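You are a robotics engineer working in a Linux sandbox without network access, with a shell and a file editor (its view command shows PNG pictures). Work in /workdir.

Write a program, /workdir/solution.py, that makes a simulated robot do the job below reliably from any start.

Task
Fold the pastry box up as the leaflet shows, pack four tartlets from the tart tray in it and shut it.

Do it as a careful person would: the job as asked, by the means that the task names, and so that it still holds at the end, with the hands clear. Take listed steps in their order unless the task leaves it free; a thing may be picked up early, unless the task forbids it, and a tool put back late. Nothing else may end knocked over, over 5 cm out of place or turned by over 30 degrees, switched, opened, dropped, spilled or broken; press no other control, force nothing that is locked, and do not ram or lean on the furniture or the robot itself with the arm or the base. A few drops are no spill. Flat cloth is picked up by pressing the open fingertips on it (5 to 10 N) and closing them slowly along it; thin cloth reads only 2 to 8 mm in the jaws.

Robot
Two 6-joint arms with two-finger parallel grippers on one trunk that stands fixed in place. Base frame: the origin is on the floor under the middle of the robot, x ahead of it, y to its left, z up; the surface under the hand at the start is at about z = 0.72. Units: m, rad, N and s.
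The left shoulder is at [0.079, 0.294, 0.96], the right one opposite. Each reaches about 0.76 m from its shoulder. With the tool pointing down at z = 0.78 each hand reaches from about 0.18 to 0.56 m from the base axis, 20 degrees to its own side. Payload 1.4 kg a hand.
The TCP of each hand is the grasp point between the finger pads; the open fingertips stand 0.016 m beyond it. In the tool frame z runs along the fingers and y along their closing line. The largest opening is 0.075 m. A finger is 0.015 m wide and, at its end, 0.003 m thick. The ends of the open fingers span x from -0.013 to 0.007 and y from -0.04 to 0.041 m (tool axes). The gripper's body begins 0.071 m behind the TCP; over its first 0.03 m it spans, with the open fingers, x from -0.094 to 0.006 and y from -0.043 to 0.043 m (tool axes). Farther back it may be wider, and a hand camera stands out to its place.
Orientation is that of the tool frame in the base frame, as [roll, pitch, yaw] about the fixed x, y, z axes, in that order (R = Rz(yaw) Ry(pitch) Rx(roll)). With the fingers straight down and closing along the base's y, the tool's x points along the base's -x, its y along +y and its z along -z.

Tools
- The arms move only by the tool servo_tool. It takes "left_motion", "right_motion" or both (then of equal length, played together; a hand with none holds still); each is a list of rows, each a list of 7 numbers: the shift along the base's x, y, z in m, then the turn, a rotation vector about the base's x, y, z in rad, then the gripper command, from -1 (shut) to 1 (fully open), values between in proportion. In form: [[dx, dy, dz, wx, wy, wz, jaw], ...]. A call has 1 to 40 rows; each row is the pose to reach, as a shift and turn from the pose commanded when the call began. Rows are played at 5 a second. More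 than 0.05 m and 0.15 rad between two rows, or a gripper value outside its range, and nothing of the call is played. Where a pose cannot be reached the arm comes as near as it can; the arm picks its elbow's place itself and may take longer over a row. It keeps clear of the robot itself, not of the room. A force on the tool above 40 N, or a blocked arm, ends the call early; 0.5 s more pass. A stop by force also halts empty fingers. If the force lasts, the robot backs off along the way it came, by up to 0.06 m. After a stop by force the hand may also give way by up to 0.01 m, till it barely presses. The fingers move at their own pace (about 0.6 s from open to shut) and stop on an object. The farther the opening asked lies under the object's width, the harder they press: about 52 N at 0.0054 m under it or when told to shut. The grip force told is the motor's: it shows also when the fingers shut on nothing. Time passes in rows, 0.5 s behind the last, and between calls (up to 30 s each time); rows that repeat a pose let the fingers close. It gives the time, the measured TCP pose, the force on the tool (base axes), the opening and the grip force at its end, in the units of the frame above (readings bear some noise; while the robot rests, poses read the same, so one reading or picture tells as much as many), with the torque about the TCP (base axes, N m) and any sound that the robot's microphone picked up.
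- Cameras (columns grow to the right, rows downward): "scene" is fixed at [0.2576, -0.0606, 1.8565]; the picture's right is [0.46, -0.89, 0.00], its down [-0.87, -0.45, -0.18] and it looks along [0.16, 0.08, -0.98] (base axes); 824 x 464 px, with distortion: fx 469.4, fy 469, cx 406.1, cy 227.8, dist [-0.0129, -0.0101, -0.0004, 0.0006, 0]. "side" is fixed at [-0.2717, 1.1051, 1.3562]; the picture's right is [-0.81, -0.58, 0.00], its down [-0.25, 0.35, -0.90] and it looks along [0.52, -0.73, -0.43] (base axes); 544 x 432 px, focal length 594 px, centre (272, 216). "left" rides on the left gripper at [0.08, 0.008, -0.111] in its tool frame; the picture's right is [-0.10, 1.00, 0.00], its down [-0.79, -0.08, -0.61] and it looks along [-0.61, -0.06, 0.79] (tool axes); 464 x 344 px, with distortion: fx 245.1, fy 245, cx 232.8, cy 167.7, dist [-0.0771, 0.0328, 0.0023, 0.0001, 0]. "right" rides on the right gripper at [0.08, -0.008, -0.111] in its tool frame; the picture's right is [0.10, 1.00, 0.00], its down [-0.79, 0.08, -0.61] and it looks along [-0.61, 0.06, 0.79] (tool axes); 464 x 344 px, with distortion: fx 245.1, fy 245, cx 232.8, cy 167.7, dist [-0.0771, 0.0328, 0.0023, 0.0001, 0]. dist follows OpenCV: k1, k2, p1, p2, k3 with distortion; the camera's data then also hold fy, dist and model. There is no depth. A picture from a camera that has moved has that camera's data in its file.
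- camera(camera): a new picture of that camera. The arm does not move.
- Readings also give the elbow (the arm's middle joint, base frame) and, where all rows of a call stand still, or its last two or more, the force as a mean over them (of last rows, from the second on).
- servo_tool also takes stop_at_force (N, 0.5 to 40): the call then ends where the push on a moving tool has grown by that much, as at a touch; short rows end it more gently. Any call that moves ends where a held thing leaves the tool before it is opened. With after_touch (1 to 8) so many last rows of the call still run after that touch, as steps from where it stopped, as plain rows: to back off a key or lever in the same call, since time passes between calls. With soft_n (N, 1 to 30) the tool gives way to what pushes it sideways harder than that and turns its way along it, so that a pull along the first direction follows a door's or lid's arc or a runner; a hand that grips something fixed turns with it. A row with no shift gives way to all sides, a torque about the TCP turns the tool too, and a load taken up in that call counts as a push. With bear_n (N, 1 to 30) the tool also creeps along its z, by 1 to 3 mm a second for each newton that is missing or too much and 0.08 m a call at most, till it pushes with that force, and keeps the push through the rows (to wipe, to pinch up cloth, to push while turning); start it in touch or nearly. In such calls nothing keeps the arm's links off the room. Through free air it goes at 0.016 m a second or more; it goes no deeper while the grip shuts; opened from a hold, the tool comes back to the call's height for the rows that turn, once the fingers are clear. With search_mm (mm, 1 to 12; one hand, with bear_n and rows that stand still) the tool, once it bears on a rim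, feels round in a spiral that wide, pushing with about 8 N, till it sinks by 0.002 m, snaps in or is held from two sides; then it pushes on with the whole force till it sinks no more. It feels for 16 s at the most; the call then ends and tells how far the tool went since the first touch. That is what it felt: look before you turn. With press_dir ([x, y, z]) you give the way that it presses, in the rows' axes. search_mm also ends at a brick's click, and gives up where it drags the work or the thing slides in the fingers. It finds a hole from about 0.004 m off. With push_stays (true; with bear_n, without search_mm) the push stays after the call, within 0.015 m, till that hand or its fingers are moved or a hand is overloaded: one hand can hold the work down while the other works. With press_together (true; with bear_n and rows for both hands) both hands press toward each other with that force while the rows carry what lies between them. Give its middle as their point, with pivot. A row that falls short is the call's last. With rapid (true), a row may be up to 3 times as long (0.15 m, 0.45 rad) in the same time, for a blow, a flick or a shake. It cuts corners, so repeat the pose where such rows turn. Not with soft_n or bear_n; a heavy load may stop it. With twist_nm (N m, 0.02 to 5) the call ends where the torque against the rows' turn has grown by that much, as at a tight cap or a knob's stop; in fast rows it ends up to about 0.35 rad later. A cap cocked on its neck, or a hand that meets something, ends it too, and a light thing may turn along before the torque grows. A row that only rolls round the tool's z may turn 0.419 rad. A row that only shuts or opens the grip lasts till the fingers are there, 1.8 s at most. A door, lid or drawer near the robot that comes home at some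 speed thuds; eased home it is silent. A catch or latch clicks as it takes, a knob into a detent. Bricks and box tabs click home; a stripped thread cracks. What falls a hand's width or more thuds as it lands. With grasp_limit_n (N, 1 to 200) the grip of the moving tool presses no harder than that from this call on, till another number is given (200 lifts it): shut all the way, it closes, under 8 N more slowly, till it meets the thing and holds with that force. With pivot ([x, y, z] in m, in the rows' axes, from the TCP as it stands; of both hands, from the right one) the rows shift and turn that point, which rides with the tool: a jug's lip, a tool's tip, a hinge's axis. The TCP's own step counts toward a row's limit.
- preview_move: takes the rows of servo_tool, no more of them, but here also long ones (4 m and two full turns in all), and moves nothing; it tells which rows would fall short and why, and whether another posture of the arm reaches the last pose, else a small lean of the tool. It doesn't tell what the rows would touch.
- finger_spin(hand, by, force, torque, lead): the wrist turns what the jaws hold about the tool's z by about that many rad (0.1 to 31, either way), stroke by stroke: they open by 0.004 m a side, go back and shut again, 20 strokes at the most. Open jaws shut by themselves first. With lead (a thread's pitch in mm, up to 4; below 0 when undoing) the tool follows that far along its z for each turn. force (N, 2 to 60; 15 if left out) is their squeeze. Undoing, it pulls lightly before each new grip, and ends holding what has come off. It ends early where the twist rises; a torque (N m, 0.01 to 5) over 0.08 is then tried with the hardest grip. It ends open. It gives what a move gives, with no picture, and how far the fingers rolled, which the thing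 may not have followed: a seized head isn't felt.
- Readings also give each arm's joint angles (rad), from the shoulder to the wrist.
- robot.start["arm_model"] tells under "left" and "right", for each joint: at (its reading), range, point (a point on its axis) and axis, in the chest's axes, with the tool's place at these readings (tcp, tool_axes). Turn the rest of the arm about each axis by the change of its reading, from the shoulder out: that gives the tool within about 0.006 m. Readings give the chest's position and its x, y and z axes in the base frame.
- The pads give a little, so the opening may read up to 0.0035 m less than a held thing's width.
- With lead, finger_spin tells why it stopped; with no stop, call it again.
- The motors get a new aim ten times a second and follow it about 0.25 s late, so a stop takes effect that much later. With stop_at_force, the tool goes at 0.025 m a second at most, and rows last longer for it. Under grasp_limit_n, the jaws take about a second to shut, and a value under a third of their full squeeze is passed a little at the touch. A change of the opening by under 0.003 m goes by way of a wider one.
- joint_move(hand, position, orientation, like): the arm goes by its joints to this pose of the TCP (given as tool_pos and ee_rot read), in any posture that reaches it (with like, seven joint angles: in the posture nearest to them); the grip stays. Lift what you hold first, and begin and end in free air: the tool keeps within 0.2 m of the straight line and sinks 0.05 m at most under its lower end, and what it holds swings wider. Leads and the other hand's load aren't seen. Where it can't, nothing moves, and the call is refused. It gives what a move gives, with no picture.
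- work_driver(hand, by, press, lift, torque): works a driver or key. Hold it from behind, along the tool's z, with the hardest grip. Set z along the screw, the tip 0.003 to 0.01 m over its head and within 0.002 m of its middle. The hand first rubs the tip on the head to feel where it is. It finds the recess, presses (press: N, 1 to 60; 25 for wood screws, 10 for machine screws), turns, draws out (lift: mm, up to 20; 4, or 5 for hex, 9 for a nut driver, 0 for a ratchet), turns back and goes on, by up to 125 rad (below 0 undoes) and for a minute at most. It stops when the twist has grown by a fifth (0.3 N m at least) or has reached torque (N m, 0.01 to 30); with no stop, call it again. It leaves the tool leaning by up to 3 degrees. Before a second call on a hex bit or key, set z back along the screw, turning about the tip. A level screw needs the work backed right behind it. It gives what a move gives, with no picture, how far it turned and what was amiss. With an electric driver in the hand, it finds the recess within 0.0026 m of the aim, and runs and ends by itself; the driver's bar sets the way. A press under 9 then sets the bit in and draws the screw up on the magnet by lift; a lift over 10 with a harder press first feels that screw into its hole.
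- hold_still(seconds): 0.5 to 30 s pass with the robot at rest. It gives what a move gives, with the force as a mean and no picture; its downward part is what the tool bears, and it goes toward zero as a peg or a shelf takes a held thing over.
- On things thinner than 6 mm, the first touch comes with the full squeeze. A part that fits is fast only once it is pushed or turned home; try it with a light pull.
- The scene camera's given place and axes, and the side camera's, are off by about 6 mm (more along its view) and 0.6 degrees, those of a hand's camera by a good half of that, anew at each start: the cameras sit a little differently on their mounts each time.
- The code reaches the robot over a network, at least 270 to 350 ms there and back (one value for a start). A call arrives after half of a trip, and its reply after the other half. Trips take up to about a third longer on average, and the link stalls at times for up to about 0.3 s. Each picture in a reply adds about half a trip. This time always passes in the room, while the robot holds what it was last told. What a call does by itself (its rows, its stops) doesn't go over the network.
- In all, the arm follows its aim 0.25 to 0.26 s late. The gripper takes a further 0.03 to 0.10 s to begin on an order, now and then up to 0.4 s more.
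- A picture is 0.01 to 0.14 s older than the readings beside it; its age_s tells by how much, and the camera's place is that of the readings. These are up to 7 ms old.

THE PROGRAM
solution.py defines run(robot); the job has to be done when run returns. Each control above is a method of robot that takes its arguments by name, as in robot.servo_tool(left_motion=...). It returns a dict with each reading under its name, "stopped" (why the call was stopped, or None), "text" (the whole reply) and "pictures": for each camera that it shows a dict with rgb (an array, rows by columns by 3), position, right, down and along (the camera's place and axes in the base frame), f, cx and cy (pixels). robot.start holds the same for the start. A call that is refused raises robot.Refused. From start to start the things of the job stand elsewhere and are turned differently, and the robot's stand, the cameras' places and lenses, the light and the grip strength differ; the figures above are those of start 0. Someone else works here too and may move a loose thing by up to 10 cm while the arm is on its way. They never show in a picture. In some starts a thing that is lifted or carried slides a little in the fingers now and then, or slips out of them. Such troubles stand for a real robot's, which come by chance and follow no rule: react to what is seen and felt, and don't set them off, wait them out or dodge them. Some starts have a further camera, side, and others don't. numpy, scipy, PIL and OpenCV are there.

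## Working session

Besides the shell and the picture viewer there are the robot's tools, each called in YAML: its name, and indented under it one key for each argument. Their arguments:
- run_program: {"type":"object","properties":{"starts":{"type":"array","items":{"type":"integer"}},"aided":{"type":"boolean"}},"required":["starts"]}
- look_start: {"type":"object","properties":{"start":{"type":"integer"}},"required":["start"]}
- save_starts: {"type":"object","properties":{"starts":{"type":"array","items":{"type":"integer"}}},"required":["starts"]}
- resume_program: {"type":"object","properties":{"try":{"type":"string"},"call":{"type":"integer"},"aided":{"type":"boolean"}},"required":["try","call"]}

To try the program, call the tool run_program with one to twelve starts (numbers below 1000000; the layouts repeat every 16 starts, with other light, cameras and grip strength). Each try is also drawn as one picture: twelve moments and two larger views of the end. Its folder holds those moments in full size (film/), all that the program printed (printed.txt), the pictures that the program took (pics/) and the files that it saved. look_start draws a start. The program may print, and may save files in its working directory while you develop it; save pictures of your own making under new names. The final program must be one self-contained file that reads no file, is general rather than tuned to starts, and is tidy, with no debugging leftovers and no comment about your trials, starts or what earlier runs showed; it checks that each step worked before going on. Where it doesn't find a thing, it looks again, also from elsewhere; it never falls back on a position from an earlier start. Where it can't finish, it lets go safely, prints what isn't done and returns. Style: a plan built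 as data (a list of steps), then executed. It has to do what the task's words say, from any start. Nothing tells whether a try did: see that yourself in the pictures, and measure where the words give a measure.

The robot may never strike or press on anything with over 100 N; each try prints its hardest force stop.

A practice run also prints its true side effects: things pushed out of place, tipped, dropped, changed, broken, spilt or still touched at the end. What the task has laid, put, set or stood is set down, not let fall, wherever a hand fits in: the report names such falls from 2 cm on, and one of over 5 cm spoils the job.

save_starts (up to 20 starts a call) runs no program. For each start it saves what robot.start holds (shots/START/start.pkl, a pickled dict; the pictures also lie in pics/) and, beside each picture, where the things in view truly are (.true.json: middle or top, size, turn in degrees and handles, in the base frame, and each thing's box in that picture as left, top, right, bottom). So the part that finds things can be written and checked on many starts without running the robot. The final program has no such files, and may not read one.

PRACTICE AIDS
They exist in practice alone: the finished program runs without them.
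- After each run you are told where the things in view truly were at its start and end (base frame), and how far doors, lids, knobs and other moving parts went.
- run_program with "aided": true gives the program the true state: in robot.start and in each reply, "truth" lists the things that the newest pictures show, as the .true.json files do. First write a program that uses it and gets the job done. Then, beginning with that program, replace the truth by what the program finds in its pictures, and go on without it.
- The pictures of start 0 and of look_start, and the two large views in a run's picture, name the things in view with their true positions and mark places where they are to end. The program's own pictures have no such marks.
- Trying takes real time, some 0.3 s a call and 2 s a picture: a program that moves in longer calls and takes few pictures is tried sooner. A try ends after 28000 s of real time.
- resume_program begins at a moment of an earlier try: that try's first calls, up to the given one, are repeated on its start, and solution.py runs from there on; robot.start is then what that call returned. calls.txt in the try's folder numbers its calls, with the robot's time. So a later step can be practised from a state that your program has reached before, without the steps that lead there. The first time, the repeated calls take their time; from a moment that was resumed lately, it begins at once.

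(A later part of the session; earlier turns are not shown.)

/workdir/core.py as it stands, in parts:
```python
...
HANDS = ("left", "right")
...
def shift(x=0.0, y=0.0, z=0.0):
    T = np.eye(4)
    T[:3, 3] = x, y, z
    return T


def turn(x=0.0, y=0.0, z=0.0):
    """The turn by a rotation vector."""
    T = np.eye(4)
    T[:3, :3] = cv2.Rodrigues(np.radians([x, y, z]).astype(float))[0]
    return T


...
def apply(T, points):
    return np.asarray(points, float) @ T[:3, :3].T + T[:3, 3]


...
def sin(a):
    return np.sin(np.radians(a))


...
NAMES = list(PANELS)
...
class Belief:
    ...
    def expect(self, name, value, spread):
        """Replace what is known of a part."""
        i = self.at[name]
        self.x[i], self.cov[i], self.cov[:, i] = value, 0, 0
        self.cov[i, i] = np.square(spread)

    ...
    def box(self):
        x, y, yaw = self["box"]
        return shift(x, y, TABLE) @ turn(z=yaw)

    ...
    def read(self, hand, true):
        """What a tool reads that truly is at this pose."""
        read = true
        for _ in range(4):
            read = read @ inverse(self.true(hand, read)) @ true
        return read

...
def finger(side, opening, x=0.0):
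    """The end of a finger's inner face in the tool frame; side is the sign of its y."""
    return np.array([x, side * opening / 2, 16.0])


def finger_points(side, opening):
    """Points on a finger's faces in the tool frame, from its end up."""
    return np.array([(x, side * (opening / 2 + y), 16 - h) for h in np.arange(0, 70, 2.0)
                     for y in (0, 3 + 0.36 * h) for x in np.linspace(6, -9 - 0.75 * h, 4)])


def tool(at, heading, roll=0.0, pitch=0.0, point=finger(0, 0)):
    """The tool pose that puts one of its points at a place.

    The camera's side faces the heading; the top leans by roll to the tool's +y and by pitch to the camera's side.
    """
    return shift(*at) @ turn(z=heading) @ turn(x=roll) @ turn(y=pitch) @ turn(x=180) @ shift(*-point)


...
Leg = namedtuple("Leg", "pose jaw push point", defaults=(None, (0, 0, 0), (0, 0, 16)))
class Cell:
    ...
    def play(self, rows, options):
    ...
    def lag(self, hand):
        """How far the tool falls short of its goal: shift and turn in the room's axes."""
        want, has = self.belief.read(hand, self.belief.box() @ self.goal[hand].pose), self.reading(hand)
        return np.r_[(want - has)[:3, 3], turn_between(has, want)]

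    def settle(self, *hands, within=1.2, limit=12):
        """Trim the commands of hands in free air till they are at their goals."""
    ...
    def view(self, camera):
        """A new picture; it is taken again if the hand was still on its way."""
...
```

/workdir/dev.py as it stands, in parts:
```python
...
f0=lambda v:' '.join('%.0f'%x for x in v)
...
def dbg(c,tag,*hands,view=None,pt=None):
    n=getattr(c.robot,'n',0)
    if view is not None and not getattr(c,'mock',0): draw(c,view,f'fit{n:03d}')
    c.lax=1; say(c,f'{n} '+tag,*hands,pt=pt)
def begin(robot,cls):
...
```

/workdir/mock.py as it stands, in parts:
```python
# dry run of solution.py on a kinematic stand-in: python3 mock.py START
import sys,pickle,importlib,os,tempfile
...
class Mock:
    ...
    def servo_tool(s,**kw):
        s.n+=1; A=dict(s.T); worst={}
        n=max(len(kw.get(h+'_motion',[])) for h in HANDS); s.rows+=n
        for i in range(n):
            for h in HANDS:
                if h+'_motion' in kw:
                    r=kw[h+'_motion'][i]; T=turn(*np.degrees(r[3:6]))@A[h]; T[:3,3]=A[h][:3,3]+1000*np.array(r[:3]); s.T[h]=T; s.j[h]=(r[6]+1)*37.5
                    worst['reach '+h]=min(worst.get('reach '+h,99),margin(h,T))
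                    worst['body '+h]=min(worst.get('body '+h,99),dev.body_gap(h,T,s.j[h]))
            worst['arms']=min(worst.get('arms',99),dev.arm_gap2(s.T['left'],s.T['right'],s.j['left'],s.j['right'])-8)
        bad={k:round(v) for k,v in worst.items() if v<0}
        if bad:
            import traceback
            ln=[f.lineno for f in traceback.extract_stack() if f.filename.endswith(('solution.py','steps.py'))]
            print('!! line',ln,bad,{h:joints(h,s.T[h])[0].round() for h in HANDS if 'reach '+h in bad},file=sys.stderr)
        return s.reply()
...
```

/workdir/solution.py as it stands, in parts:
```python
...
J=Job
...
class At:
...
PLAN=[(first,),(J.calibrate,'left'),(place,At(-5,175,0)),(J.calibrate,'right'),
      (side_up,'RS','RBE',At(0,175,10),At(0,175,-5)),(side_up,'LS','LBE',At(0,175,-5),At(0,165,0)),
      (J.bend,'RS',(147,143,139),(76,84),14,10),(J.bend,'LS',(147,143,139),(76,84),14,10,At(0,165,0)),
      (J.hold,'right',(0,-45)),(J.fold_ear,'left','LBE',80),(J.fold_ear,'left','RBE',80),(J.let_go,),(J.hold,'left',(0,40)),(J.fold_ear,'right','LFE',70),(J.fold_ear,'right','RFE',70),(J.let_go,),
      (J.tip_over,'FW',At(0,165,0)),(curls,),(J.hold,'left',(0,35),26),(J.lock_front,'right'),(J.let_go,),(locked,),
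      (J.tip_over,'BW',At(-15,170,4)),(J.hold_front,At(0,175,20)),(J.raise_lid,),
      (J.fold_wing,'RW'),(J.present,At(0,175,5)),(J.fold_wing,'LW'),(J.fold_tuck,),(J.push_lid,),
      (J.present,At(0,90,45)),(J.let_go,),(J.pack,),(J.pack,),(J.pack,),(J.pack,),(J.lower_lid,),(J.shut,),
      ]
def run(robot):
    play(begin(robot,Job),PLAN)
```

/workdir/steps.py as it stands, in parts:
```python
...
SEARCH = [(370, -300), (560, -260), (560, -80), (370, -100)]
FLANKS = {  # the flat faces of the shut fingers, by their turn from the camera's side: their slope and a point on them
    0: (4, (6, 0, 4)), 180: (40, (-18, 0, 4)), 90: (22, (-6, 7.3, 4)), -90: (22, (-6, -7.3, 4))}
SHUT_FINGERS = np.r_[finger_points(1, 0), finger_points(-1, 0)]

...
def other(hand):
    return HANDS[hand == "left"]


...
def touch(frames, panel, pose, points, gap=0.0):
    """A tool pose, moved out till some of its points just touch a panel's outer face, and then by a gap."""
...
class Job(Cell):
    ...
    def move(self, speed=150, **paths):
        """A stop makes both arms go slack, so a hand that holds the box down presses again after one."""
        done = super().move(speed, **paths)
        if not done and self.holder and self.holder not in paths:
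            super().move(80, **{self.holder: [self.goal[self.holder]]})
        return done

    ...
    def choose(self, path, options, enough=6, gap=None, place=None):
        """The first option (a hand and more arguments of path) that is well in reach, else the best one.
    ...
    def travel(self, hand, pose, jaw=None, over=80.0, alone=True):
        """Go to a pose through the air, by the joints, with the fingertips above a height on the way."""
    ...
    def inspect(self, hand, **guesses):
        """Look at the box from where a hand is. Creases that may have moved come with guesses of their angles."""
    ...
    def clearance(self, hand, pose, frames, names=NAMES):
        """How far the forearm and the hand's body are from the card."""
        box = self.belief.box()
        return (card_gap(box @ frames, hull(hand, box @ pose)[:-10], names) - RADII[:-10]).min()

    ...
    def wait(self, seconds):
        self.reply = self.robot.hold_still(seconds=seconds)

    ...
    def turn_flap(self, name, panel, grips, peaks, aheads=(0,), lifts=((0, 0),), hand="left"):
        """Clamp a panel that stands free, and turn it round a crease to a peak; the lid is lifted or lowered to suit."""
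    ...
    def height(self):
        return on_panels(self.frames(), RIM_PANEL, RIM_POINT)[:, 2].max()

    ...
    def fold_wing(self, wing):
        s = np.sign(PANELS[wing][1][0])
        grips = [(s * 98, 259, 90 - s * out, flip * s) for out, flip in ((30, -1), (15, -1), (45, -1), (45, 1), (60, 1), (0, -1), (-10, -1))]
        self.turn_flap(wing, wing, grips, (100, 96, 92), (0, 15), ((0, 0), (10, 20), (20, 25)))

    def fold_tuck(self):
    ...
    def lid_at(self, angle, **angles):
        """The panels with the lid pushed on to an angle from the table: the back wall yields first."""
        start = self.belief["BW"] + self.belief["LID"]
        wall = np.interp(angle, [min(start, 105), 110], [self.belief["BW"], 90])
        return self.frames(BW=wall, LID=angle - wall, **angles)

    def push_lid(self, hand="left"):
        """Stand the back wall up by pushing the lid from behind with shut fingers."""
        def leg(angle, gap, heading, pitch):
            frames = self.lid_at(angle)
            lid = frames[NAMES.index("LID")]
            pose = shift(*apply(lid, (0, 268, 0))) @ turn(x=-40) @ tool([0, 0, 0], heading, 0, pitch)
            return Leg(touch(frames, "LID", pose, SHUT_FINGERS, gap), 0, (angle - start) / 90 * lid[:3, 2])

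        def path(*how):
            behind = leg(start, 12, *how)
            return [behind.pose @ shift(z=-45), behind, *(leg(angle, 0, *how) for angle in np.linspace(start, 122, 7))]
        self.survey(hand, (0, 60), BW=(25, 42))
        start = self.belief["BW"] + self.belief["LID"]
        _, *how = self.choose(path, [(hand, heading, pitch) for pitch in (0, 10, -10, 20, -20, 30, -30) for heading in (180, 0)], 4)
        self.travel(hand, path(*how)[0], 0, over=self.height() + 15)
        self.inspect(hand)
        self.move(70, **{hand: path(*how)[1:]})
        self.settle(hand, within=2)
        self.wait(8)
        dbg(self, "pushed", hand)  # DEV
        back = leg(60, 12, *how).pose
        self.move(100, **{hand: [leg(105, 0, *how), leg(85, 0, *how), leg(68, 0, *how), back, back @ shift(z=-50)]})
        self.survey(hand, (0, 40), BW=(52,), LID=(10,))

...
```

```bash
cd /workdir; cat dev.py; cat lid.sh seg.sh tl.sh; cat mk.py
```

```text
import pickle,os,glob,re
from core import *
np.set_printoptions(precision=1,suppress=True,linewidth=220)
SH={'left side':'LS','right side':'RS','left front ear':'LFE','right front ear':'RFE','left back ear':'LBE','right back ear':'RBE','front wall':'FW','wall top':'WT','inner wall':'IW','back wall':'BW','lid':'LID','left lid wing':'LW','right lid wing':'RW','lid flap':'TUCK'}
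f1=lambda v:' '.join('%.1f'%x for x in v)
f0=lambda v:' '.join('%.0f'%x for x in v)
LOG=[]
import builtins
_print=builtins.print
ONLY=[]
SHOW=[None]   # None: all; else only the lines that start with one of these
def _log(*a,**k):
    t=' '.join(map(str,a))
    if k.get('file'): return _print(*a,**k)
    if os.getcwd()!='/workdir':
        with open('all.txt','a') as f: f.write(t+'\n')
    if SHOW[0] is None or t.startswith(SHOW[0]): _print(t)
builtins.print=_log
def truth(c):
    ang={}; box=None
    for t in c.reply.get('truth') or []:
        if t['name']=='pastry box': box=t
        elif 'now' in t and 'pastry' in t['name']: k=t['name'][11:]; ang[SH.get(k,k)]=t['now']
    return box,ang
def say(c,tag,*hands,pt=None):
    box,ang=truth(c); s=tag
    for h in hands:
        p=finger(0,0) if pt is None else pt
        LOG.append((h,c.aim[h],c.reading(h),c.reply[h+'_contact_force'],c.reply[h+'_ft_torque'],tag)); pickle.dump(LOG,open('log.pkl','wb'))
        s+=f" | {h[0]} {f1(apply(c.pose(h),p))} F {f0(c.force(h))} w{c.opening(h):.1f}"
        if c.reply[h+'_grip_force']>1.5: s+=f" g{c.reply[h+'_grip_force']:.0f}"
    if box: s+=f" | box {f0(apply(inverse(c.belief.box()),1000*np.array(box['centre'])))} y{(box['yaw']-c.belief['box'][2]+180)%360-180:.0f} t{box['tilt']:.0f}"
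    s+=' '+' '.join(f'{k}{ang[k]:.0f}' for k in CREASES if abs(ang.get(k,0))>0.9 and (not ONLY or k in ONLY))
    snd=[l for l in c.reply['text'].split('\n') if not l.startswith(('left_','right_','time_s','chest','left joints','right joints','Pictures','pictures'))]
    snd=' '.join(l for l in snd if not l.startswith(('stops so far','taken','stopped'))).replace('approached as far as the arm can','').replace('; the commanded pose is now the measured one','')
    print(s,snd[:110])
    if 'out of reach' in c.reply['text'] and not getattr(c,'lax',0): raise SystemExit
def from_truth(c,box=True,spread=(8,8,3)):
    b,ang=truth(c)
    if box and b: c.belief.expect('box',[b['centre'][0]*1e3,b['centre'][1]*1e3,b['yaw']],spread)
    for k,v in ang.items(): c.belief.expect(k,v,0.3 if abs(v)<1 else 1)
def draw(c,view,name,sc=2):
    im=view.rgb[:,:,::-1]; im=(255*np.clip(im/np.percentile(im,99.5),0,1)**0.75).astype(np.uint8); im=cv2.resize(im,None,fx=sc,fy=sc,interpolation=cv2.INTER_CUBIC)
    F=inverse(c.belief.eye(view))@c.belief.panels()
    for p in view.pixels(on_panels(F,RIM_PANEL,RIM_POINT+[0,0,1.5])):
        if abs(p).max()<2000: cv2.circle(im,tuple(((p+.5)*sc-.5).round().astype(int)),1,(255,0,0),-1)
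    cv2.imwrite(name+'.png',im)
def look(c,h,wide=False,quiet=False):
    v=c.view(h); a=apply(c.pose(h),finger(0,0)) if h in HANDS else np.zeros(3)
    s=c.belief.see_box(v,wide)
    if not quiet: print('  look',h,'%.2f'%s,c.belief.debug['found'],'innov',f1(apply(c.pose(h),finger(0,0))-a) if h in HANDS else '','box',c.belief['box'])
    return v
def save(c,key): pickle.dump((c.belief.x,c.belief.cov,c.mounts,c.trim,c.aim,c.jaw,c.goal),open(f'{key}.pkl','wb'))
def load(c,key,aim=True):
    f=sorted(glob.glob(f'/workdir/runs/*/{key}.pkl'))[-1]; d=pickle.load(open(f,'rb')); c.belief.x,c.belief.cov,c.mounts=d[:3]
    if aim: c.trim,c.aim,c.jaw,c.goal=d[3:]
def natural(c,h,p):
    d=apply(inverse(c.belief.box()),shoulder(h))-p
    return np.degrees(np.arctan2(d[1],d[0]))
def reachable(c,h,p,heading,need=4):
    "least outward lean"
    a=natural(c,h,np.array(p,float))
    for lean in range(0,50,5):
        T=shift(*p)@turn(-lean*sin(a),lean*cos(a),0)@tool([0,0,0],heading)
        if margin(h,c.belief.box()@T)>need: break
    return T
def park(c,h):
    return inverse(c.belief.box())@tool([300,400 if h=='left' else -330,900],180)
def calibrate(c):
    from_truth(c)
    c.move(right=[(park(c,'right'),75)])
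    for h,views in (('left',[([0,0,150],180),([0,60,110],110),([0,-60,90],215),([-30,-40,50],150)]),('right',[([0,0,150],215),([0,-60,90],265),([0,-70,90],160),([20,-70,50],215)])):
        got=False
        for i,(p,head) in enumerate(views):
            T=reachable(c,h,p,head)
            c.move(**{h:[(T,75),T,T]},speed=200); v=c.view(h)
            if not got: got=c.belief.see_fingers(v,c.opening(h))
            a=apply(c.pose(h),finger(0,0)); s=c.belief.see_box(v,wide=i<2)
            print('cal',h[0],'%.2f'%s,c.belief.debug['found'],'innov',f1(apply(c.pose(h),finger(0,0))-a),got,'lag',c.lag(h))
        c.move(**{h:[park(c,h)]},speed=200)

def leaning(c,h,p,heading,lean,point=finger(0,0)):
    a=natural(c,h,np.array(p,float))
    return shift(*p)@turn(-lean*sin(a),lean*cos(a),0)@tool([0,0,0],heading,point=point)

_y=np.load('/workdir/col.npy')
def balls(h,T,j):
    F=list(links(h,joints(h,T)[0])); F[-1]=T; x=_y; P=[];R=[]
    def add(k,a,b,r,n,r2=None):
        u=np.linspace(0,1,n)[:,None]; P.append(apply(F[k],(1-u)*np.array(a)+u*np.array(b))); R.append(r+u[:,0]*((r if r2 is None else r2)-r))
    for s in(-1,1): add(4,[0,s*(j/2+3),8],[-40,s*(j/2+25),-55],8,4,8)
    add(4,[x[8],-50,-85],[x[8],50,-85],8,4)
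    add(4,[x[12],-x[13],x[14]],[x[12],x[13],x[14]],x[15],4)
    add(4,[-44,0,x[16]],[-44,0,x[17]],x[18],3)
    add(4,[x[19],0,x[20]],[x[21],0,x[22]],x[23],3,x[24])
    add(2,[x[25],0,x[26]],[x[27],0,x[28]],x[29],3,x[30])
    add(1,[30,0,50],[225,0,62],45,6,30)
    return np.concatenate(P),np.concatenate(R)
def arm_gap2(A,B,ja=0,jb=0):
    P,R=balls('left',A,ja);Q,S=balls('right',B,jb); return (np.linalg.norm(P[:,None]-Q,axis=2)-R[:,None]-S).min()
def body_gap(h,T,j=0):
    P,R=balls(h,T,j); q=np.abs(P-[-200,0,788])-[364,450,88]
    return (np.linalg.norm(np.maximum(q,0),axis=1)+np.minimum(q.max(1),0)-R).min()

# ---- harness
class Counted:
    def __init__(s,robot,n): s.r=robot; s.n=n; s.start=robot.start; s.Refused=robot.Refused
    def __getattr__(s,k):
        f=getattr(s.r,k)
        def g(**kw):
            s.n+=1; r=f(**kw)
            if r.get('stopped'): print('  !!',s.n,r['stopped'][:90])
            for l in r.get('text','').split('\n'):
                if re.search('sound|click|heard|thud|crack',l,re.I): print('  !!',s.n,l[:120])
            return r
        return g
QUIET=[]
def dbg(c,tag,*hands,view=None,pt=None):
    n=getattr(c.robot,'n',0)
    if view is not None and not getattr(c,'mock',0): draw(c,view,f'fit{n:03d}')
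    c.lax=1; say(c,f'{n} '+tag,*hands,pt=pt)
def begin(robot,cls):
    "a fresh job, or the saved one of the moment that is resumed"
    t=robot.start['time_s']; job=cls.__new__(cls)
    if t<0.5:
        job.__init__(Counted(robot,0)); job.step=0; job.mock=type(robot).__name__=='Mock'; return job
    best=None
    for f in glob.glob('/workdir/runs/*/state_*.pkl'):
        d=pickle.load(open(f,'rb')); r=d['reply']
        e=abs(r['time_s']-t)/1000+sum(np.abs(np.array(r[h+'_tool_pos'])-robot.start[h+'_tool_pos']).sum() for h in HANDS)
        if best is None or e<best[0]-1e-9 or (abs(e-best[0])<1e-9 and f>best[1]): best=(e,f,d)
    e,f,d=best; print('resumed',f[14:],'%.4f'%e); n=d.pop('calls'); job.__dict__.update(d); job.robot=Counted(robot,n); job.mock=False; job.reply={**d['reply'],**robot.start}
    return job
def keep(job):
    d={k:v for k,v in job.__dict__.items() if k!='robot'}; d['reply']={k:v for k,v in job.reply.items() if k!='pictures'}; d['calls']=job.robot.n
    pickle.dump(d,open(f'state_{job.robot.n:04d}.pkl','wb'))
def play(job,plan,first=None):
    if first is not None: job.step=first
    while job.step<len(plan):
        f,*a=plan[job.step]; a=[x(job) if type(x).__name__=='At' else x for x in a]; f(job,*a); job.step+=1
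        job.reply=job.robot.hold_still(seconds=0.5); keep(job)
        say(job,f'== step {job.step-1} {f.__name__} {[x for x in a if isinstance(x,(str,int))]} call {job.robot.n} t{job.reply["time_s"]:.0f}')

AID=True
def aid(c,view,guesses):
    box,ang=truth(c)
    if not c.mock: pickle.dump(dict(camera=view.camera,pic=c.reply['pictures'][view.camera],tool=view.tool,belief=c.belief,guesses=guesses,ang=ang,box=box,jaw=dict(c.jaw)),open(f'view{c.robot.n:03d}.pkl','wb'))
    if c.mock:
        for k,v in guesses.items(): c.belief.expect(k,v[-1],1)
        return {}
    if not AID: return guesses
    for k,v in ang.items(): c.belief.expect(k,v,0.3 if abs(v)<1 else 1)
    for k in guesses:
        if k not in ang: print('   no truth for',k)
    return {k:v for k,v in guesses.items() if k not in ang}

def keepview(c,view):
    if not c.mock: pickle.dump(dict(camera=view.camera,pic=c.reply['pictures'][view.camera],tool=view.tool,belief=c.belief,truth=c.reply.get('truth'),jaw=dict(c.jaw)),open(f'tview{c.robot.n:03d}.pkl','wb'))
def true_tart(c,at):
    T=[(apply(inverse(c.belief.box()),1000*np.array(t['centre'])),t['tilt']) for t in c.reply.get('truth') or [] if t['name']=='tartlet']
    if not T: return '-'
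    p,t=min(T,key=lambda p:np.linalg.norm(p[0][:2]-at)); return f0(p)+f' t{t}'
#!/bin/bash
d=$(ls -d runs/* | tail -1); sed -E 's/ +/ /g; s/ (RFE|LFE|FW|WT|IW|RBE|LBE|RS|LS)-?[0-9]+//g; s/ w0.[0-9] g[0-9]+//g; s/(-?[0-9]+)\.[0-9]( |$)/\1 /g' $d/all.txt | cut -c1-${1:-170}
#!/bin/bash
# seg.sh RUN FROM_STEP TO_STEP [width]: the log between two steps of every start of a run
for d in runs/$(printf %03d $((10#$1)))_start*; do echo "--- ${d##*_}"; awk -v a="== step $(($2-1)) " -v b="== step $3 " 'index($0,a)==1{f=1;next} f{print} index($0,b)==1{f=0}' $d/all.txt | sed -E 's/ +/ /g; s/\| box [-0-9]+ [-0-9]+ [-0-9]+ y[-0-9]+ t0//' | grep -E "${PAT:-.}" | cut -c1-${4:-140}; done
#!/bin/bash
# tl.sh [width]: the newest run's log, shortened
d=$(ls -d runs/* | tail -1); sed -E 's/ +/ /g; s/ ('"${DROP:-RBE|LBE}"')-?[0-9]+//g; s/\| box [-0-9]+ [-0-9]+ [-0-9]+ y[-0-9]+ t0//' $d/all.txt | grep -E "${PAT:-.}" | cut -c1-${1:-170}
# dry run from a step on: python3 mk.py STEP X0 [angles like BW=50]
import sys,mock,dev,os,tempfile,time
from steps import *
import solution
os.chdir(tempfile.mkdtemp()); dev.SHOW[0]=('choose',)
m=mock.Mock(int(os.environ.get("L",7))); m.start['truth']=[]; j=dev.begin(m,Job); j.x0=float(sys.argv[2])
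for n,v in dict(RS=88,LS=88,RFE=90,LFE=90,RBE=82,LBE=82,FW=90,WT=81,IW=98).items(): j.belief.expect(n,v,1)
j.belief.expect('box',(j.x0,165,0),1)
for a in sys.argv[3:]: k,v=a.split('='); j.belief.expect(k,eval(v),1)
t=time.time(); dev.play(j,solution.PLAN,int(sys.argv[1])); print('choose time',time.time()-t,m.n,m.rows)
```

```bash
cd /workdir; ls runs | tail -15; for r in 077 078 082; do echo "--- $r"; sed -E 's/ +/ /g; s/ (RFE|LFE|FW|WT|IW|RS|LS)-?[0-9]+//g; s/ w0.[0-9] g[0-9]+//g; s/(-?[0-9]+)\.[0-9]( |$)/\1 /g' runs/${r}_*/all.txt | tail -22 | cut -c1-190; done
```

```text
074_start7
075_start7
076_start7
077_start7
078_start7
079_start7
080_start7
081_start7
082_start7
083_start7
084_start7
085_start7
086_start7
087_start7
088_start7
--- 077
386 over 36 39 57 t1 | r 34 38 55 F -2 -2 0 w51 g5 | box -12 -8 1 y-1 t0 RBE80 LBE82 BW24 RW90 
390 down 36 39 12 t0 | r 34 38 9 F -0 -0 4 w51 g5 | box -12 -7 1 y-1 t0 RBE80 LBE82 BW24 RW90 
391 left 36 39 12 t0 | r 34 37 52 F -2 -1 -0 w63 | box -12 -7 1 y-1 t0 RBE80 LBE82 BW24 RW90 
== step 32 pack [] call 393 t916 | box -12 -7 1 y-1 t0 RBE80 LBE82 BW24 RW90 
choose -76 -357 -33 37 20 30 -30 ['0', '1', '3', '6', '6', '6', '1', '-2', '-4']
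397 tart -4 -387 was -76 -357 true -11 -379 13 t0 | r -75 -358 67 F 0 -0 2 w72 | box -12 -7 1 y-1 t0 LW86 TUCK90 
399 tart -7 -385 was -4 -387 true -11 -379 13 t0 | r -3 -387 65 F 0 0 0 w72 | box -12 -7 1 y-1 t0 LW86 TUCK90 
404 around | r -5 -384 11 F -1 -0 0 w72 | box -12 -7 1 y-1 t0 TUCK90 
405 gripped -10 -379 13 t0 | r -6 -384 10 F 1 1 1 w52 g7 | box -12 -7 1 y-1 t0 TUCK90 
408 over -31 38 57 t1 | r -32 37 54 F 0 -0 0 w52 g7 | box -12 -7 1 y-1 t0 RBE80 LBE82 BW24 
412 down -31 38 12 t1 | r -32 38 9 F 0 1 3 w52 g7 | box -12 -7 1 y-1 t0 RBE80 LBE82 BW24 
413 left -31 38 12 t0 | r -35 33 53 F 1 2 -1 w64 | box -12 -7 1 y-1 t0 RBE80 LBE82 BW24 
== step 33 pack [] call 415 t958 | box -12 -7 1 y-1 t0 RBE80 LBE82 BW24 
choose -76 -357 33 -29 5 0 90 ['4', '5', '4', '3', '2', '3', '1', '-2', '-4']
419 tart -82 -371 was -76 -357 true -86 -367 13 t0 | r -74 -356 68 F -0 -0 2 w75 | box -12 -7 1 y-1 t0 LW86 TUCK90 
421 tart -82 -373 was -82 -371 true -86 -367 13 t0 | r -85 -371 63 F -2 0 0 w75 | box -12 -7 1 y-1 t0 LW86 TUCK90 
425 around | r -82 -372 10 F -1 -1 1 w75 | box -12 -7 1 y-1 t0 LW86 TUCK90 
426 gripped -87 -367 13 t0 | r -82 -372 9 F 1 -0 0 w51 g6 | box -12 -7 1 y-1 t0 LW86 TUCK90 
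430 over 33 -28 60 t1 | r 34 -32 55 F -4 -4 -0 w51 g5 | box -12 -7 1 y-1 t0 RBE80 LBE82 BW24 RW90 
434 down 32 -29 12 t1 | r 33 -31 8 F 1 2 2 w51 g5 | box -12 -7 1 y-1 t0 RBE80 LBE82 BW24 RW90 
435 left 33 -28 12 t0 | r 35 -29 60 F -3 -4 0 w63 | box -11 -7 1 y-1 t0 RBE80 LBE82 BW24 RW90 
== step 34 pack [] call 437 t999 | box -11 -7 1 y-1 t0 RBE80 LBE82 BW24 
--- 078
431 down -33 -27 12 t1 | r -35 -30 8 F -0 -0 0 w52 g5 | box -12 -19 1 y0 t0 RBE78 LBE77 BW21 LW86 
432 left -33 -27 12 t0 | r -36 -32 58 F 1 0 0 w64 | box -12 -19 1 y0 t0 RBE78 LBE77 BW21 LW86 
== step 35 pack [] call 434 t1019 | box -12 -19 1 y0 t0 RBE78 LBE77 BW21 LW86 
choose right 0 -15 1 slack 17
436 see 0.98 d0 | box -4 -0 1 y-0 t0 RBE78 LBE77 BW21 TUCK90 
440 clamped | r 2 -83 24 F -1 1 -0 w9 g24 | box -4 -0 1 y-0 t0 RBE78 LBE77 BW21 TUCK90 
444 holding | r 1 -85 23 F 1 0 7 w9 g23 | box -2 -2 1 y1 t0 RBE78 LBE77 BW21 LW86 TUCK90 
== step 36 hold_front [] call 445 t1039 | box -2 -2 1 y1 t0 RBE78 LBE77 BW21 LW86 TUCK90 
choose left 180 10 slack 16
449 aim 277 39 has -4 277 40 | l -3 277 39 F -1 -0 -0 | box -2 -2 1 y1 t0 LBE77 RW90 LW86 TUCK90 
451 aim 26 162 has -1 25 161 | l -0 24 161 F 0 1 0 | box -2 -2 1 y0 t0 BW91 LID26 RW90 LW86 TUCK90 
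454 alone | l -0 24 161 F 0 1 -0 | box -3 -3 1 y1 t0 RBE90 LBE90 BW91 LID25 RW89 LW86 TUCK90 
456 aim 6 150 has -0 5 151 | l -0 5 151 F -1 1 0 | box -2 -6 1 y1 t0 RBE90 LBE90 BW91 LID34 RW89 LW86 TUCK90 
457 aim -14 132 has -0 -14 133 | l -0 -13 132 F -2 2 2 | box -2 -6 1 y1 t0 BW91 LID45 RW89 LW86 TUCK90 
458 aim -29 110 has -0 -29 110 | l -0 -29 110 F -2 1 1 | box -2 -6 1 y1 t0 BW91 LID58 RW89 LW86 TUCK90 
459 aim -41 83 has -0 -41 84 | l -0 -41 83 F -3 2 2 | box -2 -6 1 y1 t0 BW91 LID71 RW89 LW86 TUCK90 
460 aim -44 69 has -0 -44 68 | l -0 -44 68 F -1 0 1 | box -2 -6 1 y1 t0 BW91 LID78 RW89 LW86 TUCK90 
464 aim -48 55 has -0 -46 64 | l -0 -46 64 F -1 3 18 | box -2 -6 1 y1 t0 BW91 LID79 RW89 LW86 TUCK91 
468 aim -51 41 has -1 -48 62 | l -0 -47 62 F -4 8 29 | box -2 -6 1 y1 t0 BW91 LID80 RW89 LW86 TUCK91 
469 pressed | l -0 -48 62 F -3 7 29 | box -1 -7 1 y1 t0 BW91 LID80 RW89 LW87 TUCK91 
471 see 1.00 d0 | box -1 4 1 y-0 t0 BW85 LID69 RW89 LW87 TUCK90 
== step 37 shut [] call 472 t1103 | box -1 4 1 y-0 t0 BW85 LID69 RW89 LW87 TUCK90 
--- 082
449 aim 281 48 has -3 280 47 | l -4 279 46 F -0 -1 -0 | box -2 -2 1 y0 t0 LBE77 RW90 LW86 TUCK90 
450 aim 20 171 has -1 19 170 | l -2 19 169 F 0 0 1 | box -2 -2 1 y0 t0 BW91 LID26 RW90 LW86 TUCK90 
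453 alone | l -2 18 169 F 1 1 0 | box -3 -3 1 y1 t0 RBE90 LBE90 BW91 LID26 RW89 LW86 TUCK90 
456 see 0.92 d0 | box -0 4 1 y0 t0 BW91 LID62 RW89 LW86 TUCK90 
456 aim -28 96 has 2 -8 94 | l -0 -32 111 F 0 1 -1 w60 | box -0 4 1 y0 t0 BW91 LID62 RW89 LW86 TUCK90 
459 aim -34 84 has 1 -35 83 | l -0 -64 85 F 2 -1 1 w60 | box 0 -15 1 y2 t0 BW91 LID68 RW89 LW86 TUCK90 
462 aim -8 73 has -1 -8 73 | l -2 -37 74 F 2 -1 0 w60 | box -0 5 1 y1 t0 BW87 LID76 RW89 LW86 TUCK90 
466 aim -5 59 has 2 -4 59 | l 0 -33 56 F 2 -2 0 w60 | box 3 14 1 y1 t0 BW86 LID85 RW89 LW86 TUCK90 
470 aim 1 49 has 1 -2 50 | l -0 -31 43 F -0 0 1 w60 | box 3 16 1 y1 t0 BW85 LID91 RW89 LW86 TUCK92 
474 aim -12 45 has -2 -13 43 | l -3 -42 48 F 2 -1 -1 w60 | box 3 16 1 y1 t0 BW89 LID91 RW89 LW87 TUCK90 
476 aim -45 42 has -1 -44 41 | l -2 -46 41 F -1 0 1 w3 | box 3 15 1 y1 t0 BW90 LID91 RW89 LW87 TUCK90 
480 aim -52 40 has -1 -45 37 | l -2 -47 37 F -1 1 6 w3 | box 3 15 1 y1 t0 BW91 LID92 RW89 LW87 TUCK90 
488 pressed | l -1 -49 37 F -0 1 5 w3 | box 3 13 1 y2 t0 BW91 LID92 RW89 LW87 TUCK89 
490 up 3 | l 5 -56 44 F -0 0 -0 w3 | box 4 12 1 y2 t0 BW89 LID91 RW89 LW87 TUCK89 
492 up 10 | l 8 -55 54 F 0 -1 -0 w3 | box 4 12 1 y2 t0 BW87 LID89 RW89 LW87 TUCK89 
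494 up 30 | l 10 -40 74 F 1 -0 -0 w3 | box 4 13 1 y2 t0 BW84 LID84 RW89 LW87 TUCK89 
496 up 60 | l 10 -14 104 F -0 -0 -0 w3 | box 4 13 1 y2 t0 BW80 LID73 RW89 LW87 TUCK89 
498 up 100 | l 8 18 142 F -0 0 0 w3 | box 4 13 1 y2 t0 BW70 LID64 RW89 LW87 TUCK89 
500 up 150 | l 9 58 192 F 0 0 -1 w3 | box 4 13 1 y2 t0 RBE86 LBE86 BW54 LID57 RW89 LW87 TUCK89 
502 up 200 | l 9 98 243 F -1 -0 -0 w3 | box 4 13 1 y2 t0 RBE86 LBE86 BW54 LID57 RW89 LW87 TUCK89 
504 up 200 | l 9 138 305 F -1 -0 -1 w3 | box 4 13 1 y2 t0 RBE86 LBE86 BW54 LID57 RW89 LW87 TUCK89 
== step 37 shut [] call 505 t1371 | box 4 13 1 y2 t0 RBE86 LBE86 BW54 LID57 RW89 LW87 TUCK89 
```

```bash
cd /workdir; grep -n "def fold_wing" -A12 old/steps_v6.py; grep -n "== step" runs/078_*/all.txt | cut -c1-200; grep -n "== step" runs/076_start7/all.txt | cut -c1-200 | tail -5
```

```text
614:    def fold_wing(self, wing):
615-        s = np.sign(PANELS[wing][1][0])
616-        grips = [(s * 98, 259, 90 - s * out, flip * s) for out, flip in ((30, -1), (15, -1), (45, -1), (45, 1), (60, 1), (0, -1), (-10, -1))]
617-        for _ in range(3):
618-            if self.belief[wing] < 84:
619-                self.turn_flap(wing, wing, grips, (150, 146, 142, 135, 124, 112, 100), (0, 15), ((0, 0), (10, 20), (20, 25)))
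620-
621-    def fold_tuck(self):
622-        self.turn_flap("TUCK", "TUCK", [(x, 299, 90 + pitch, flip) for pitch in (0, 20, -20, 40, -40) for x in (0, -30, 30)
623-                                        for flip in (1, -1)], (150, 146, 142, 132, 120), (0, 15), ((0, 0), (0, -15), (0, -30), (15, -15)))
624-
625-    def tartlets(self, camera):
626-        """The tartlets that a camera sees, in the box frame."""
16:== step 27 fold_wing ['LW'] call 344 t816 | box -2 -3 1 y0 t0 RS90 LS89 LFE90 FW91 WT85 IW96 RW90 LW88 TUCK-1 
24:== step 28 fold_tuck [] call 359 t857 | box -2 3 1 y-2 t0 RS89 LS88 LFE90 FW89 WT85 IW96 RW90 LW86 TUCK90 
26:== step 29 present [] call 366 t867 | box -3 8 1 y0 t0 RS89 LS88 LFE90 LBE82 FW90 WT85 IW96 LW86 TUCK90 
27:== step 30 let_go [] call 368 t871 | box -10 -24 1 y0 t0 RS89 LS88 LFE89 LBE82 FW89 WT85 IW94 BW22 LW86 TUCK90 
28:== step 31 park ['left'] call 370 t875 | box -10 -24 1 y0 t0 RS89 LS88 LFE89 RBE80 LBE82 FW89 WT85 IW94 BW22 
38:== step 32 pack [] call 386 t911 | box -9 -23 1 y1 t0 RS89 LS88 RBE78 LBE82 FW89 WT85 IW94 BW22 RW90 
48:== step 33 pack [] call 402 t948 | box -12 -19 1 y0 t0 RS89 LS88 RBE78 LBE77 FW89 WT85 IW94 BW21 LW86 
58:== step 34 pack [] call 420 t986 | box -12 -19 1 y0 t0 RS89 LS88 RFE89 RBE78 LBE77 FW89 WT85 IW94 BW21 RW90 
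68:== step 35 pack [] call 434 t1019 | box -12 -19 1 y0 t0 RS89 LS88 RBE78 LBE77 FW89 WT85 IW94 BW21 LW86 
73:== step 36 hold_front [] call 445 t1039 | box -2 -2 1 y1 t0 RS89 LS88 RBE78 LBE77 FW91 WT86 IW95 BW21 LW86 TUCK90 
87:== step 37 shut [] call 472 t1103 | box -1 4 1 y-0 t0 RS89 LS89 FW89 WT95 IW84 BW85 LID69 RW89 LW87 TUCK90 
70:== step 25 fold_wing ['RW'] call 310 t734 | box 3 0 1 y0 t0 RS90 LS88 LFE90 LBE84 FW89 WT84 IW96 LID-2 RW90 TUCK-1 
72:== step 26 present [] call 317 t743 | box 3 1 1 y0 t0 RS90 LS88 LFE90 FW90 WT84 IW96 LID-1 RW90 TUCK-1 
94:== step 27 fold_wing ['LW'] call 358 t848 | box 0 -2 1 y1 t0 RS90 LS88 LFE90 LBE83 FW90 WT85 IW96 LID-2 LW63 TUCK-1 
102:== step 28 fold_tuck [] call 374 t888 | box 0 -4 1 y-1 t0 RS89 LS89 LFE90 FW90 WT85 IW96 RW90 LW63 TUCK88 
116:== step 29 shut [] call 399 t940 | box 7 -325 1 y4 t0 LFE89 RBE83 LBE82 WT84 BW36 LID4 RW89 LW63 TUCK89 
```

```bash
cd /workdir; cp steps.py old/steps_v10.py; python3 - <<'E'
s=open('steps.py').read()
s=s.replace('''        self.turn_flap(wing, wing, grips, (100, 96, 92), (0, 15), ((0, 0), (10, 20), (20, 25)))
''','''        for _ in range(3):
            if self.belief[wing] < 84:
                self.turn_flap(wing, wing, grips, (150, 146, 142, 135, 124, 112, 100), (0, 15), ((0, 0), (10, 20), (20, 25)))
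''')
s=s.replace("(150, 146, 142, 132, 120), (0, 15), ((0, 0), (0, -15), (0, -30), (15, -15)))","(104, 100, 96), (0, 15), ((0, 0), (0, -10), (0, -20)))")
a=s.index("FLANKS = {"); b=s.index("SHUT_FINGERS =")
s=s[:a]+s[b:]
s=s[:s.index("    def push_lid(")]
s+='''    def prop(self, hand, y, lean, push=0.0):
        """Set two fingertips on the table before a wall, as a stop for the box; the hand leans away from it."""
        def path(heading, lean, roll):
            pose = tool([0, 0, 0], heading, roll, lean * sin(heading))
            points = apply(pose, np.r_[finger_points(1, 70), finger_points(-1, 70)])
            low = points[points[:, 2] < 38 + points[:, 2].min()]
            pose = shift(0, y - np.sign(y) * (np.sign(y) * low[:, 1]).min(), -low[:, 2].min()) @ pose
            return [(shift(0, 8 * np.sign(y), 60) @ pose, 70), shift(z=4) @ pose, Leg(pose, 70, (0, 0, -14)), Leg(pose, 70, (0, push, -14))]
        _, *how = self.choose(path, [(hand, 90, lean + more, 0) for more in (0, -7, 7)])
        self.travel(hand, *path(*how)[0], over=max(80, self.height() + 15), alone=not self.holder)
        self.inspect(hand)
        self.move(80, **{hand: path(*how)[1:2]})
        self.settle(hand)
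        self.move(50, **{hand: path(*how)[2:]})
        self.holder = hand
        dbg(self, "propped", hand)  # DEV

    def lower_lid(self, hand="left"):
        """Push the lid over from behind with shut fingers, and keep it nearly shut."""
        def leg(angle, gap, heading, pitch):
            frames = self.lid_at(angle)
            lid, along = frames[NAMES.index("LID")], np.interp(angle, [115, 150], [145, 72])
            pose = shift(*apply(lid, (0, 123.5 + along, 0))) @ turn(x=-40) @ tool([0, 0, 0], heading, 0, pitch)
            return Leg(touch(frames, "LID", pose, SHUT_FINGERS, gap), 0, min(1, (angle - start) / 40) * 130 / along * lid[:3, 2])

        def path(*how):
            behind = leg(start, 12, *how)
            return [behind.pose @ shift(z=-45), behind, *(leg(angle, 0, *how) for angle in np.linspace(start, 160, 12))]
        start = self.belief["BW"] + self.belief["LID"]
        _, *how = self.choose(path, [(hand, heading, pitch) for pitch in (0, 10, -10, 20, -20, 30, -30) for heading in (180, 0)], 4)
        self.travel(hand, path(*how)[0], 0, over=self.height() + 15)
        self.inspect(hand)
        self.move(70, **{hand: path(*how)[1:]})
        self.settle(hand, within=2)
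        self.view("scene"); dbg(self, "pushed", *HANDS)  # DEV
        self.belief.expect("BW", 90, 2)
        self.belief.expect("LID", 70, 5)

    def shut(self):
        pass
'''
open('steps.py','w').write(s)
s=open('solution.py').read()
a=s.index("(J.fold_tuck,),")
s=s[:a]+'''(J.fold_tuck,),
      (J.present,At(0,90,0)),(J.let_go,),(J.pack,),(J.pack,),(J.pack,),(J.pack,),
      #(J.prop,'right',-90,-45),(J.lower_lid,),(J.shut,),
      ]
def run(robot):
    play(begin(robot,Job),PLAN)
'''
open('solution.py','w').write(s)
E
L=7 python3 mk.py 28 385 BW=45 RW=90 LW=87 'box=(385,175,5)' 2>&1 | tail -12
```

```text
choose left 104 0 0 0 0 299 110 -1 slack 4
Traceback (most recent call last):
  File "/workdir/mk.py", line 10, in <module>
    t=time.time(); dev.play(j,solution.PLAN,int(sys.argv[1])); print('choose time',time.time()-t,m.n,m.rows)
                   ~~~~~~~~^^^^^^^^^^^^^^^^^^^^^^^^^^^^^^^^^^
  File "/workdir/dev.py", line 140, in play
    f,*a=plan[job.step]; a=[x(job) if type(x).__name__=='At' else x for x in a]; f(job,*a); job.step+=1
                                                                                 ~^^^^^^^^
  File "/workdir/steps.py", line 391, in present
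    hand, pressing = self.holder, self.goal[self.holder]
                                  ~~~~~~~~~^^^^^^^^^^^^^
KeyError: None
```

```bash
cd /workdir; python3 - <<'E'
s=open('steps.py').read()
s=s[:s.index("    def shut(")]
s+='''    def fork(self, y, z, lean, push, heading, pitch):
        """The leg that brings the front one of two open fingers to a place in the box's middle plane."""
        tip = finger(-1 if heading == 180 else 1, 75, -1.5)
        return Leg(shift(0, y, z) @ turn(x=lean) @ tool([0, 0, 0], heading, 0, pitch, tip), 75, (0, *push), tip)

    def take_lid(self, hand="right"):
        """Take the lid over with open fingers: one lies on it, the other stands before its flap."""
        def path(*how):
            frames = self.frames(BW=90, LID=73)
            _, y, z = apply(frames[NAMES.index("TUCK")], (0, 315, 0)) - (0, 5, 7)
            lean = np.degrees(np.arcsin((40 + (11.5 - y) * np.tan(np.radians(17)) - z) / 75))
            return [self.fork(y - 4, z + 35, lean, (0, 0), *how), self.fork(y, z, lean, (0, -1.5), *how)]
        self.holder = other(hand)
        _, *self.how = self.choose(lambda *how: [*path(*how), *(self.fork(*row, *how) for row in TUCKING)], [
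            (hand, heading, pitch) for pitch in (0, 10, -10, 20, -20, 30, -30) for heading in (180, 0)], 4)
        pose = self.goal[hand].pose
        self.move(80, **{hand: [pose, shift(0, -25, 50) @ pose]})
        self.travel(hand, path(*self.how)[0].pose, 75, over=95)
        self.inspect(hand, LID=(70,))
        self.move(50, **{hand: path(*self.how)})
        self.settle(hand)
        self.view("scene"); dbg(self, "forked", *HANDS)  # DEV
        pose, self.holder = self.goal[other(hand)].pose, hand
        self.move(80, **{other(hand): [pose @ shift(z=-50)]})

    def shut(self, hand="right"):
        """Bend the lid's flap in, steer it behind the front wall and press the lid down."""
        self.inspect(hand, LID=(73,))
        for k, row in enumerate(TUCKING):
            leg = self.fork(*row, *self.how)
            self.move(50, **{hand: [leg]})
            dbg(self, f"raw {f0(apply(self.pose(hand), leg.point)[1:])}")  # DEV
            self.settle(hand, within=1.5, limit=20)
            if k == 0:
                self.inspect(hand, LID=(70,), TUCK=(80,))
            for camera in ("scene", *HANDS): self.view(camera)  # DEV
            dbg(self, f"aim {f0(row[:2])} has {f0(apply(self.pose(hand), leg.point)[1:])} left {f0(self.lag('left')[:3])}", hand)  # DEV
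        self.trim[hand] *= 0
        self.holder = None
        self.move(60, **{hand: [leg.pose, shift(z=80) @ leg.pose], "left": [self.goal["left"].pose, shift(0, 30, 70) @ self.goal["left"].pose]})
        for _ in range(3):  # DEV
            self.view("scene"); dbg(self, "left alone"); self.wait(15)  # DEV
'''
s=s.replace("SHUT_FINGERS =","""TUCKING = [(-82, 59, 10, (4, -1)), (-71, 55, 10, (6, -1)), (-70, 45, 13, (6, -1)), (-70, 37, 12, (6, -2)),
           (-74, 42, 3, (3, -3)), (-82, 50, -8, (0, -6))]
SHUT_FINGERS =""",1)
open('steps.py','w').write(s)
s=open('solution.py').read()
s=s.replace("#(J.prop,'right',-90,-45),(J.lower_lid,),(J.shut,),","(J.prop,'right',-90,-45),(J.lower_lid,),(J.take_lid,),(J.prop,'left',90,37,-3),(J.shut,),")
open('solution.py','w').write(s)
E
for b in '(385,80,0)' '(385,190,0)' '(415,80,0)' '(415,190,0)'; do echo $b; L=7 python3 mk.py 35 385 BW=45 RW=90 LW=87 TUCK=57 "box=$b" 2>&1 | tail -12; done
```

```text
(385,80,0)
!! line [714, 135, 61] {'reach right': -1} {'right': array([ 22.,  35., 119.,   7., 125., 117.])}
!! line [716, 61] {'reach right': -2} {'right': array([ 23.,  46., 118.,  -3., 125., 118.])}
!! line [718, 61] {'reach right': -2} {'right': array([ 23.,  51., 120.,   3., 114., 118.])}
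!! line [759, 61] {'reach right': -2} {'right': array([ 19.,  37., 120.,   7., 126., 114.])}
choose right 90 -38 0 slack -2
choose left 180 0 slack 11
choose right 180 10 slack -3
choose left 90 37 0 slack 21
choose time 3.354534387588501 36 208
(385,190,0)
!! line [773, 61] {'reach right': -1} {'right': array([  66.,   53.,   78.,   21.,   68., -117.])}
!! line [775, 61] {'reach right': -1} {'right': array([  66.,   58.,   72.,   31.,   64., -117.])}
!! line [773, 61] {'reach right': 0} {'right': array([  66.,   67.,   58.,   53.,   61., -115.])}
!! line [775, 61] {'reach right': -1} {'right': array([  67.,   67.,   58.,   47.,   59., -117.])}
!! line [775, 61] {'reach right': -1} {'right': array([  67.,   67.,   58.,   47.,   59., -117.])}
!! line [775, 61] {'reach right': -1} {'right': array([  67.,   67.,   58.,   47.,   59., -117.])}
!! line [782, 61] {'reach right': -1} {'right': array([  67.,   59.,   52.,   62.,   59., -117.])}
choose right 90 -38 0 slack -18
choose left 180 10 slack 5
choose right 0 -30 slack -2
choose left 90 37 0 slack 11
choose time 4.1631269454956055 38 233
(415,80,0)
!! line [716, 61] {'reach right': 0} {'right': array([ 21.,  49., 109.,   3., 125., 116.])}
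!! line [718, 61] {'reach right': 0} {'right': array([ 21.,  54., 111.,   9., 115., 116.])}
!! line [759, 61] {'reach right': 0} {'right': array([ 18.,  41., 112.,  12., 126., 112.])}
!! line [782, 61] {'reach right': -7} {'right': array([45., 66., 27., 84., 77., 44.])}
choose right 90 -38 0 slack -0
choose left 180 0 slack 7
choose right 180 10 slack -3
choose left 90 37 0 slack 21
choose time 2.9098963737487793 36 208
(415,190,0)
!! line [773, 61] {'reach right': -2} {'right': array([  63.,   67.,   57.,   41.,   63., -117.])}
!! line [775, 61] {'reach right': -4} {'right': array([  63.,   61.,   67.,   32.,   65., -120.])}
!! line [773, 61] {'reach right': -4} {'right': array([  63.,   70.,   51.,   54.,   61., -119.])}
!! line [775, 61] {'reach right': -4} {'right': array([  64.,   70.,   51.,   48.,   60., -120.])}
!! line [775, 61] {'reach right': -4} {'right': array([  64.,   70.,   51.,   48.,   60., -120.])}
!! line [775, 61] {'reach right': -4} {'right': array([  64.,   70.,   51.,   48.,   60., -120.])}
!! line [782, 61] {'reach right': -4} {'right': array([  64.,   62.,   44.,   63.,   60., -120.])}
choose right 90 -38 0 slack -16
choose left 180 20 slack 18
choose right 0 -30 slack -5
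choose left 90 37 0 slack 12
choose time 4.238189458847046 38 233
```

```bash
cd /workdir; cat mock.py | head -70; python3 - <<'E'
s=open('steps.py').read()
a=s.index("    def prop("); b=s.index("    def lower_lid(")
s=s[:a]+'''    def prop(self, hand, y, jaw, stances, push=0.0):
        """Set the fingertips on the table before a wall, as a stop for the box."""
        def path(heading, lean, aside):
            pose, out = turn(y=-aside) @ turn(x=lean) @ tool([0, 0, 0], heading), np.sign(y)
            points = apply(pose, np.r_[finger_points(1, jaw), finger_points(-1, jaw)])
            low = points[points[:, 2] < 38 + points[:, 2].min()]
            pose = shift(0, y - out * (out * low[:, 1]).min(), -low[:, 2].min()) @ pose
            return [(shift(0, 8 * out, 60) @ pose, jaw), shift(z=4) @ pose, Leg(pose, jaw, (0, 0, -14)), Leg(pose, jaw, (0, push, -14))]

        def gap(_, *how):
            return min(self.clearance(hand, path(*how)[2].pose, self.lid_at(angle)) for angle in (130, 145, 160)) - 5
        _, *how = self.choose(path, [(hand, *stance) for stance in stances], gap=gap)
        self.travel(hand, *path(*how)[0], over=max(80, self.height() + 15))
        self.inspect(hand)
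        self.move(80, **{hand: path(*how)[1:2]})
        self.settle(hand)
        self.move(50, **{hand: path(*how)[2:]})
        self.holder = hand
        dbg(self, "propped", hand)  # DEV

    def prop_front(self):
        self.prop("right", -90, 0, [(heading, lean, aside) for aside in (0, 15) for lean in (45, 38, 52) for heading in (180, 150, 210)])

    def prop_back(self):
        self.prop("left", 90, 70, [(90, lean, 0) for lean in (-37, -44, -30)], -3)

'''+s[b:]
open('steps.py','w').write(s)
s=open('solution.py').read()
s=s.replace("(J.prop,'right',-90,-45)","(J.prop_front,)").replace("(J.prop,'left',90,37,-3)","(J.prop_back,)")
open('solution.py','w').write(s)
E
for b in '(385,80,0)' '(385,80,-15)' '(355,130,0)' '(355,130,-15)' '(355,190,0)' '(355,190,-15)'  '(335,190,-25)'; do echo $b $(L=7 python3 mk.py 35 385 BW=45 RW=90 LW=87 TUCK=57 "box=$b" 2>&1 | grep -v "time\|!! line" | cut -c7- | tr '\n' '|'); done
```

```text
# dry run of solution.py on a kinematic stand-in: python3 mock.py START
import sys,pickle,importlib,os,tempfile
sys.path.insert(0,'/workdir')
import dev
from core import *
import core
class Mock:
    class Refused(Exception): pass
    def __init__(s,n):
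        s.start=pickle.load(open(f'/workdir/shots/{n}/start.pkl','rb'))
        import json,glob
        s.start['truth']=json.load(open(glob.glob(f'/workdir/shots/{n}/pics/*scene*.true.json')[0]))['things']
        c=Cell(s); s.T=dict(c.aim); s.m=c.mounts; s.j={h:75 for h in HANDS}; s.n=0; s.rows=0
    def reply(s):
        r=dict(s.start,stopped=None,text='')
        for h in HANDS:
            r[h+'_tool_pos']=s.T[h][:3,3]/1000; r[h+'_ee_rot']=Rotation.from_matrix(s.T[h][:3,:3]).as_euler('xyz'); r[h+'_gripper_width']=max(1.7,s.j[h])/1000
        return r
    def servo_tool(s,**kw):
        s.n+=1; A=dict(s.T); worst={}
        n=max(len(kw.get(h+'_motion',[])) for h in HANDS); s.rows+=n
        for i in range(n):
            for h in HANDS:
                if h+'_motion' in kw:
                    r=kw[h+'_motion'][i]; T=turn(*np.degrees(r[3:6]))@A[h]; T[:3,3]=A[h][:3,3]+1000*np.array(r[:3]); s.T[h]=T; s.j[h]=(r[6]+1)*37.5
                    worst['reach '+h]=min(worst.get('reach '+h,99),margin(h,T))
                    worst['body '+h]=min(worst.get('body '+h,99),dev.body_gap(h,T,s.j[h]))
            worst['arms']=min(worst.get('arms',99),dev.arm_gap2(s.T['left'],s.T['right'],s.j['left'],s.j['right'])-8)
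        bad={k:round(v) for k,v in worst.items() if v<0}
        if bad:
            import traceback
            ln=[f.lineno for f in traceback.extract_stack() if f.filename.endswith(('solution.py','steps.py'))]
            print('!! line',ln,bad,{h:joints(h,s.T[h])[0].round() for h in HANDS if 'reach '+h in bad},file=sys.stderr)
        return s.reply()
    def hold_still(s,**k): return s.reply()
    def preview_move(s,**k): return dict(text='')
    def camera(s,camera):
        p=dict(s.start['pictures'].get(camera,s.start['pictures']['scene']))
        if camera in HANDS:
            T=s.T[camera]@s.m[camera]; p.update(position=T[:3,3]/1000,right=T[:3,0],down=T[:3,1],along=T[:3,2],rgb=p['rgb']*0+1)
        return dict(pictures={camera:p},stopped=None,text='')
if __name__=='__main__':
    import solution,io,contextlib; dev.SHOW[0]=None
    for n in sys.argv[1:]:
        os.chdir(tempfile.mkdtemp()); m=Mock(int(n))
        buf=io.StringIO()
        with contextlib.redirect_stdout(buf): solution.run(m)
        print('\n'.join(l.split(' | ')[0] for l in buf.getvalue().split('\n') if 'choose' in l))
        print('start',n,'calls',m.n,'rows',m.rows)
(385,80,0) right 180 45 0 slack 7| left 180 0 slack 11| right 180 10 slack -3| left 90 -37 0 slack 20|
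(385,80,-15) right 180 45 0 slack 7| left 180 10 slack 4| right 0 -20 slack 5| left 90 -37 0 slack 16|
(355,130,0) right 180 45 0 slack 7| left 180 0 slack 5| right 0 -30 slack -2| left 90 -37 0 slack 20|
(355,130,-15) right 180 45 0 slack 7| left 180 20 slack 13| right 0 -20 slack 4| left 90 -37 0 slack 6|
(355,190,0) right 180 45 0 slack 7| left 180 10 slack 6| right 0 -30 slack 2| left 90 -37 0 slack 9|
(355,190,-15) right 180 45 0 slack 7| left 180 30 slack 14| right 0 -30 slack -8| left 90 -30 0 slack -0|
(335,190,-25) right 150 38 0 slack 2| left 180 30 slack 2| right 0 -10 slack -18| left 90 -30 0 slack -9|
```

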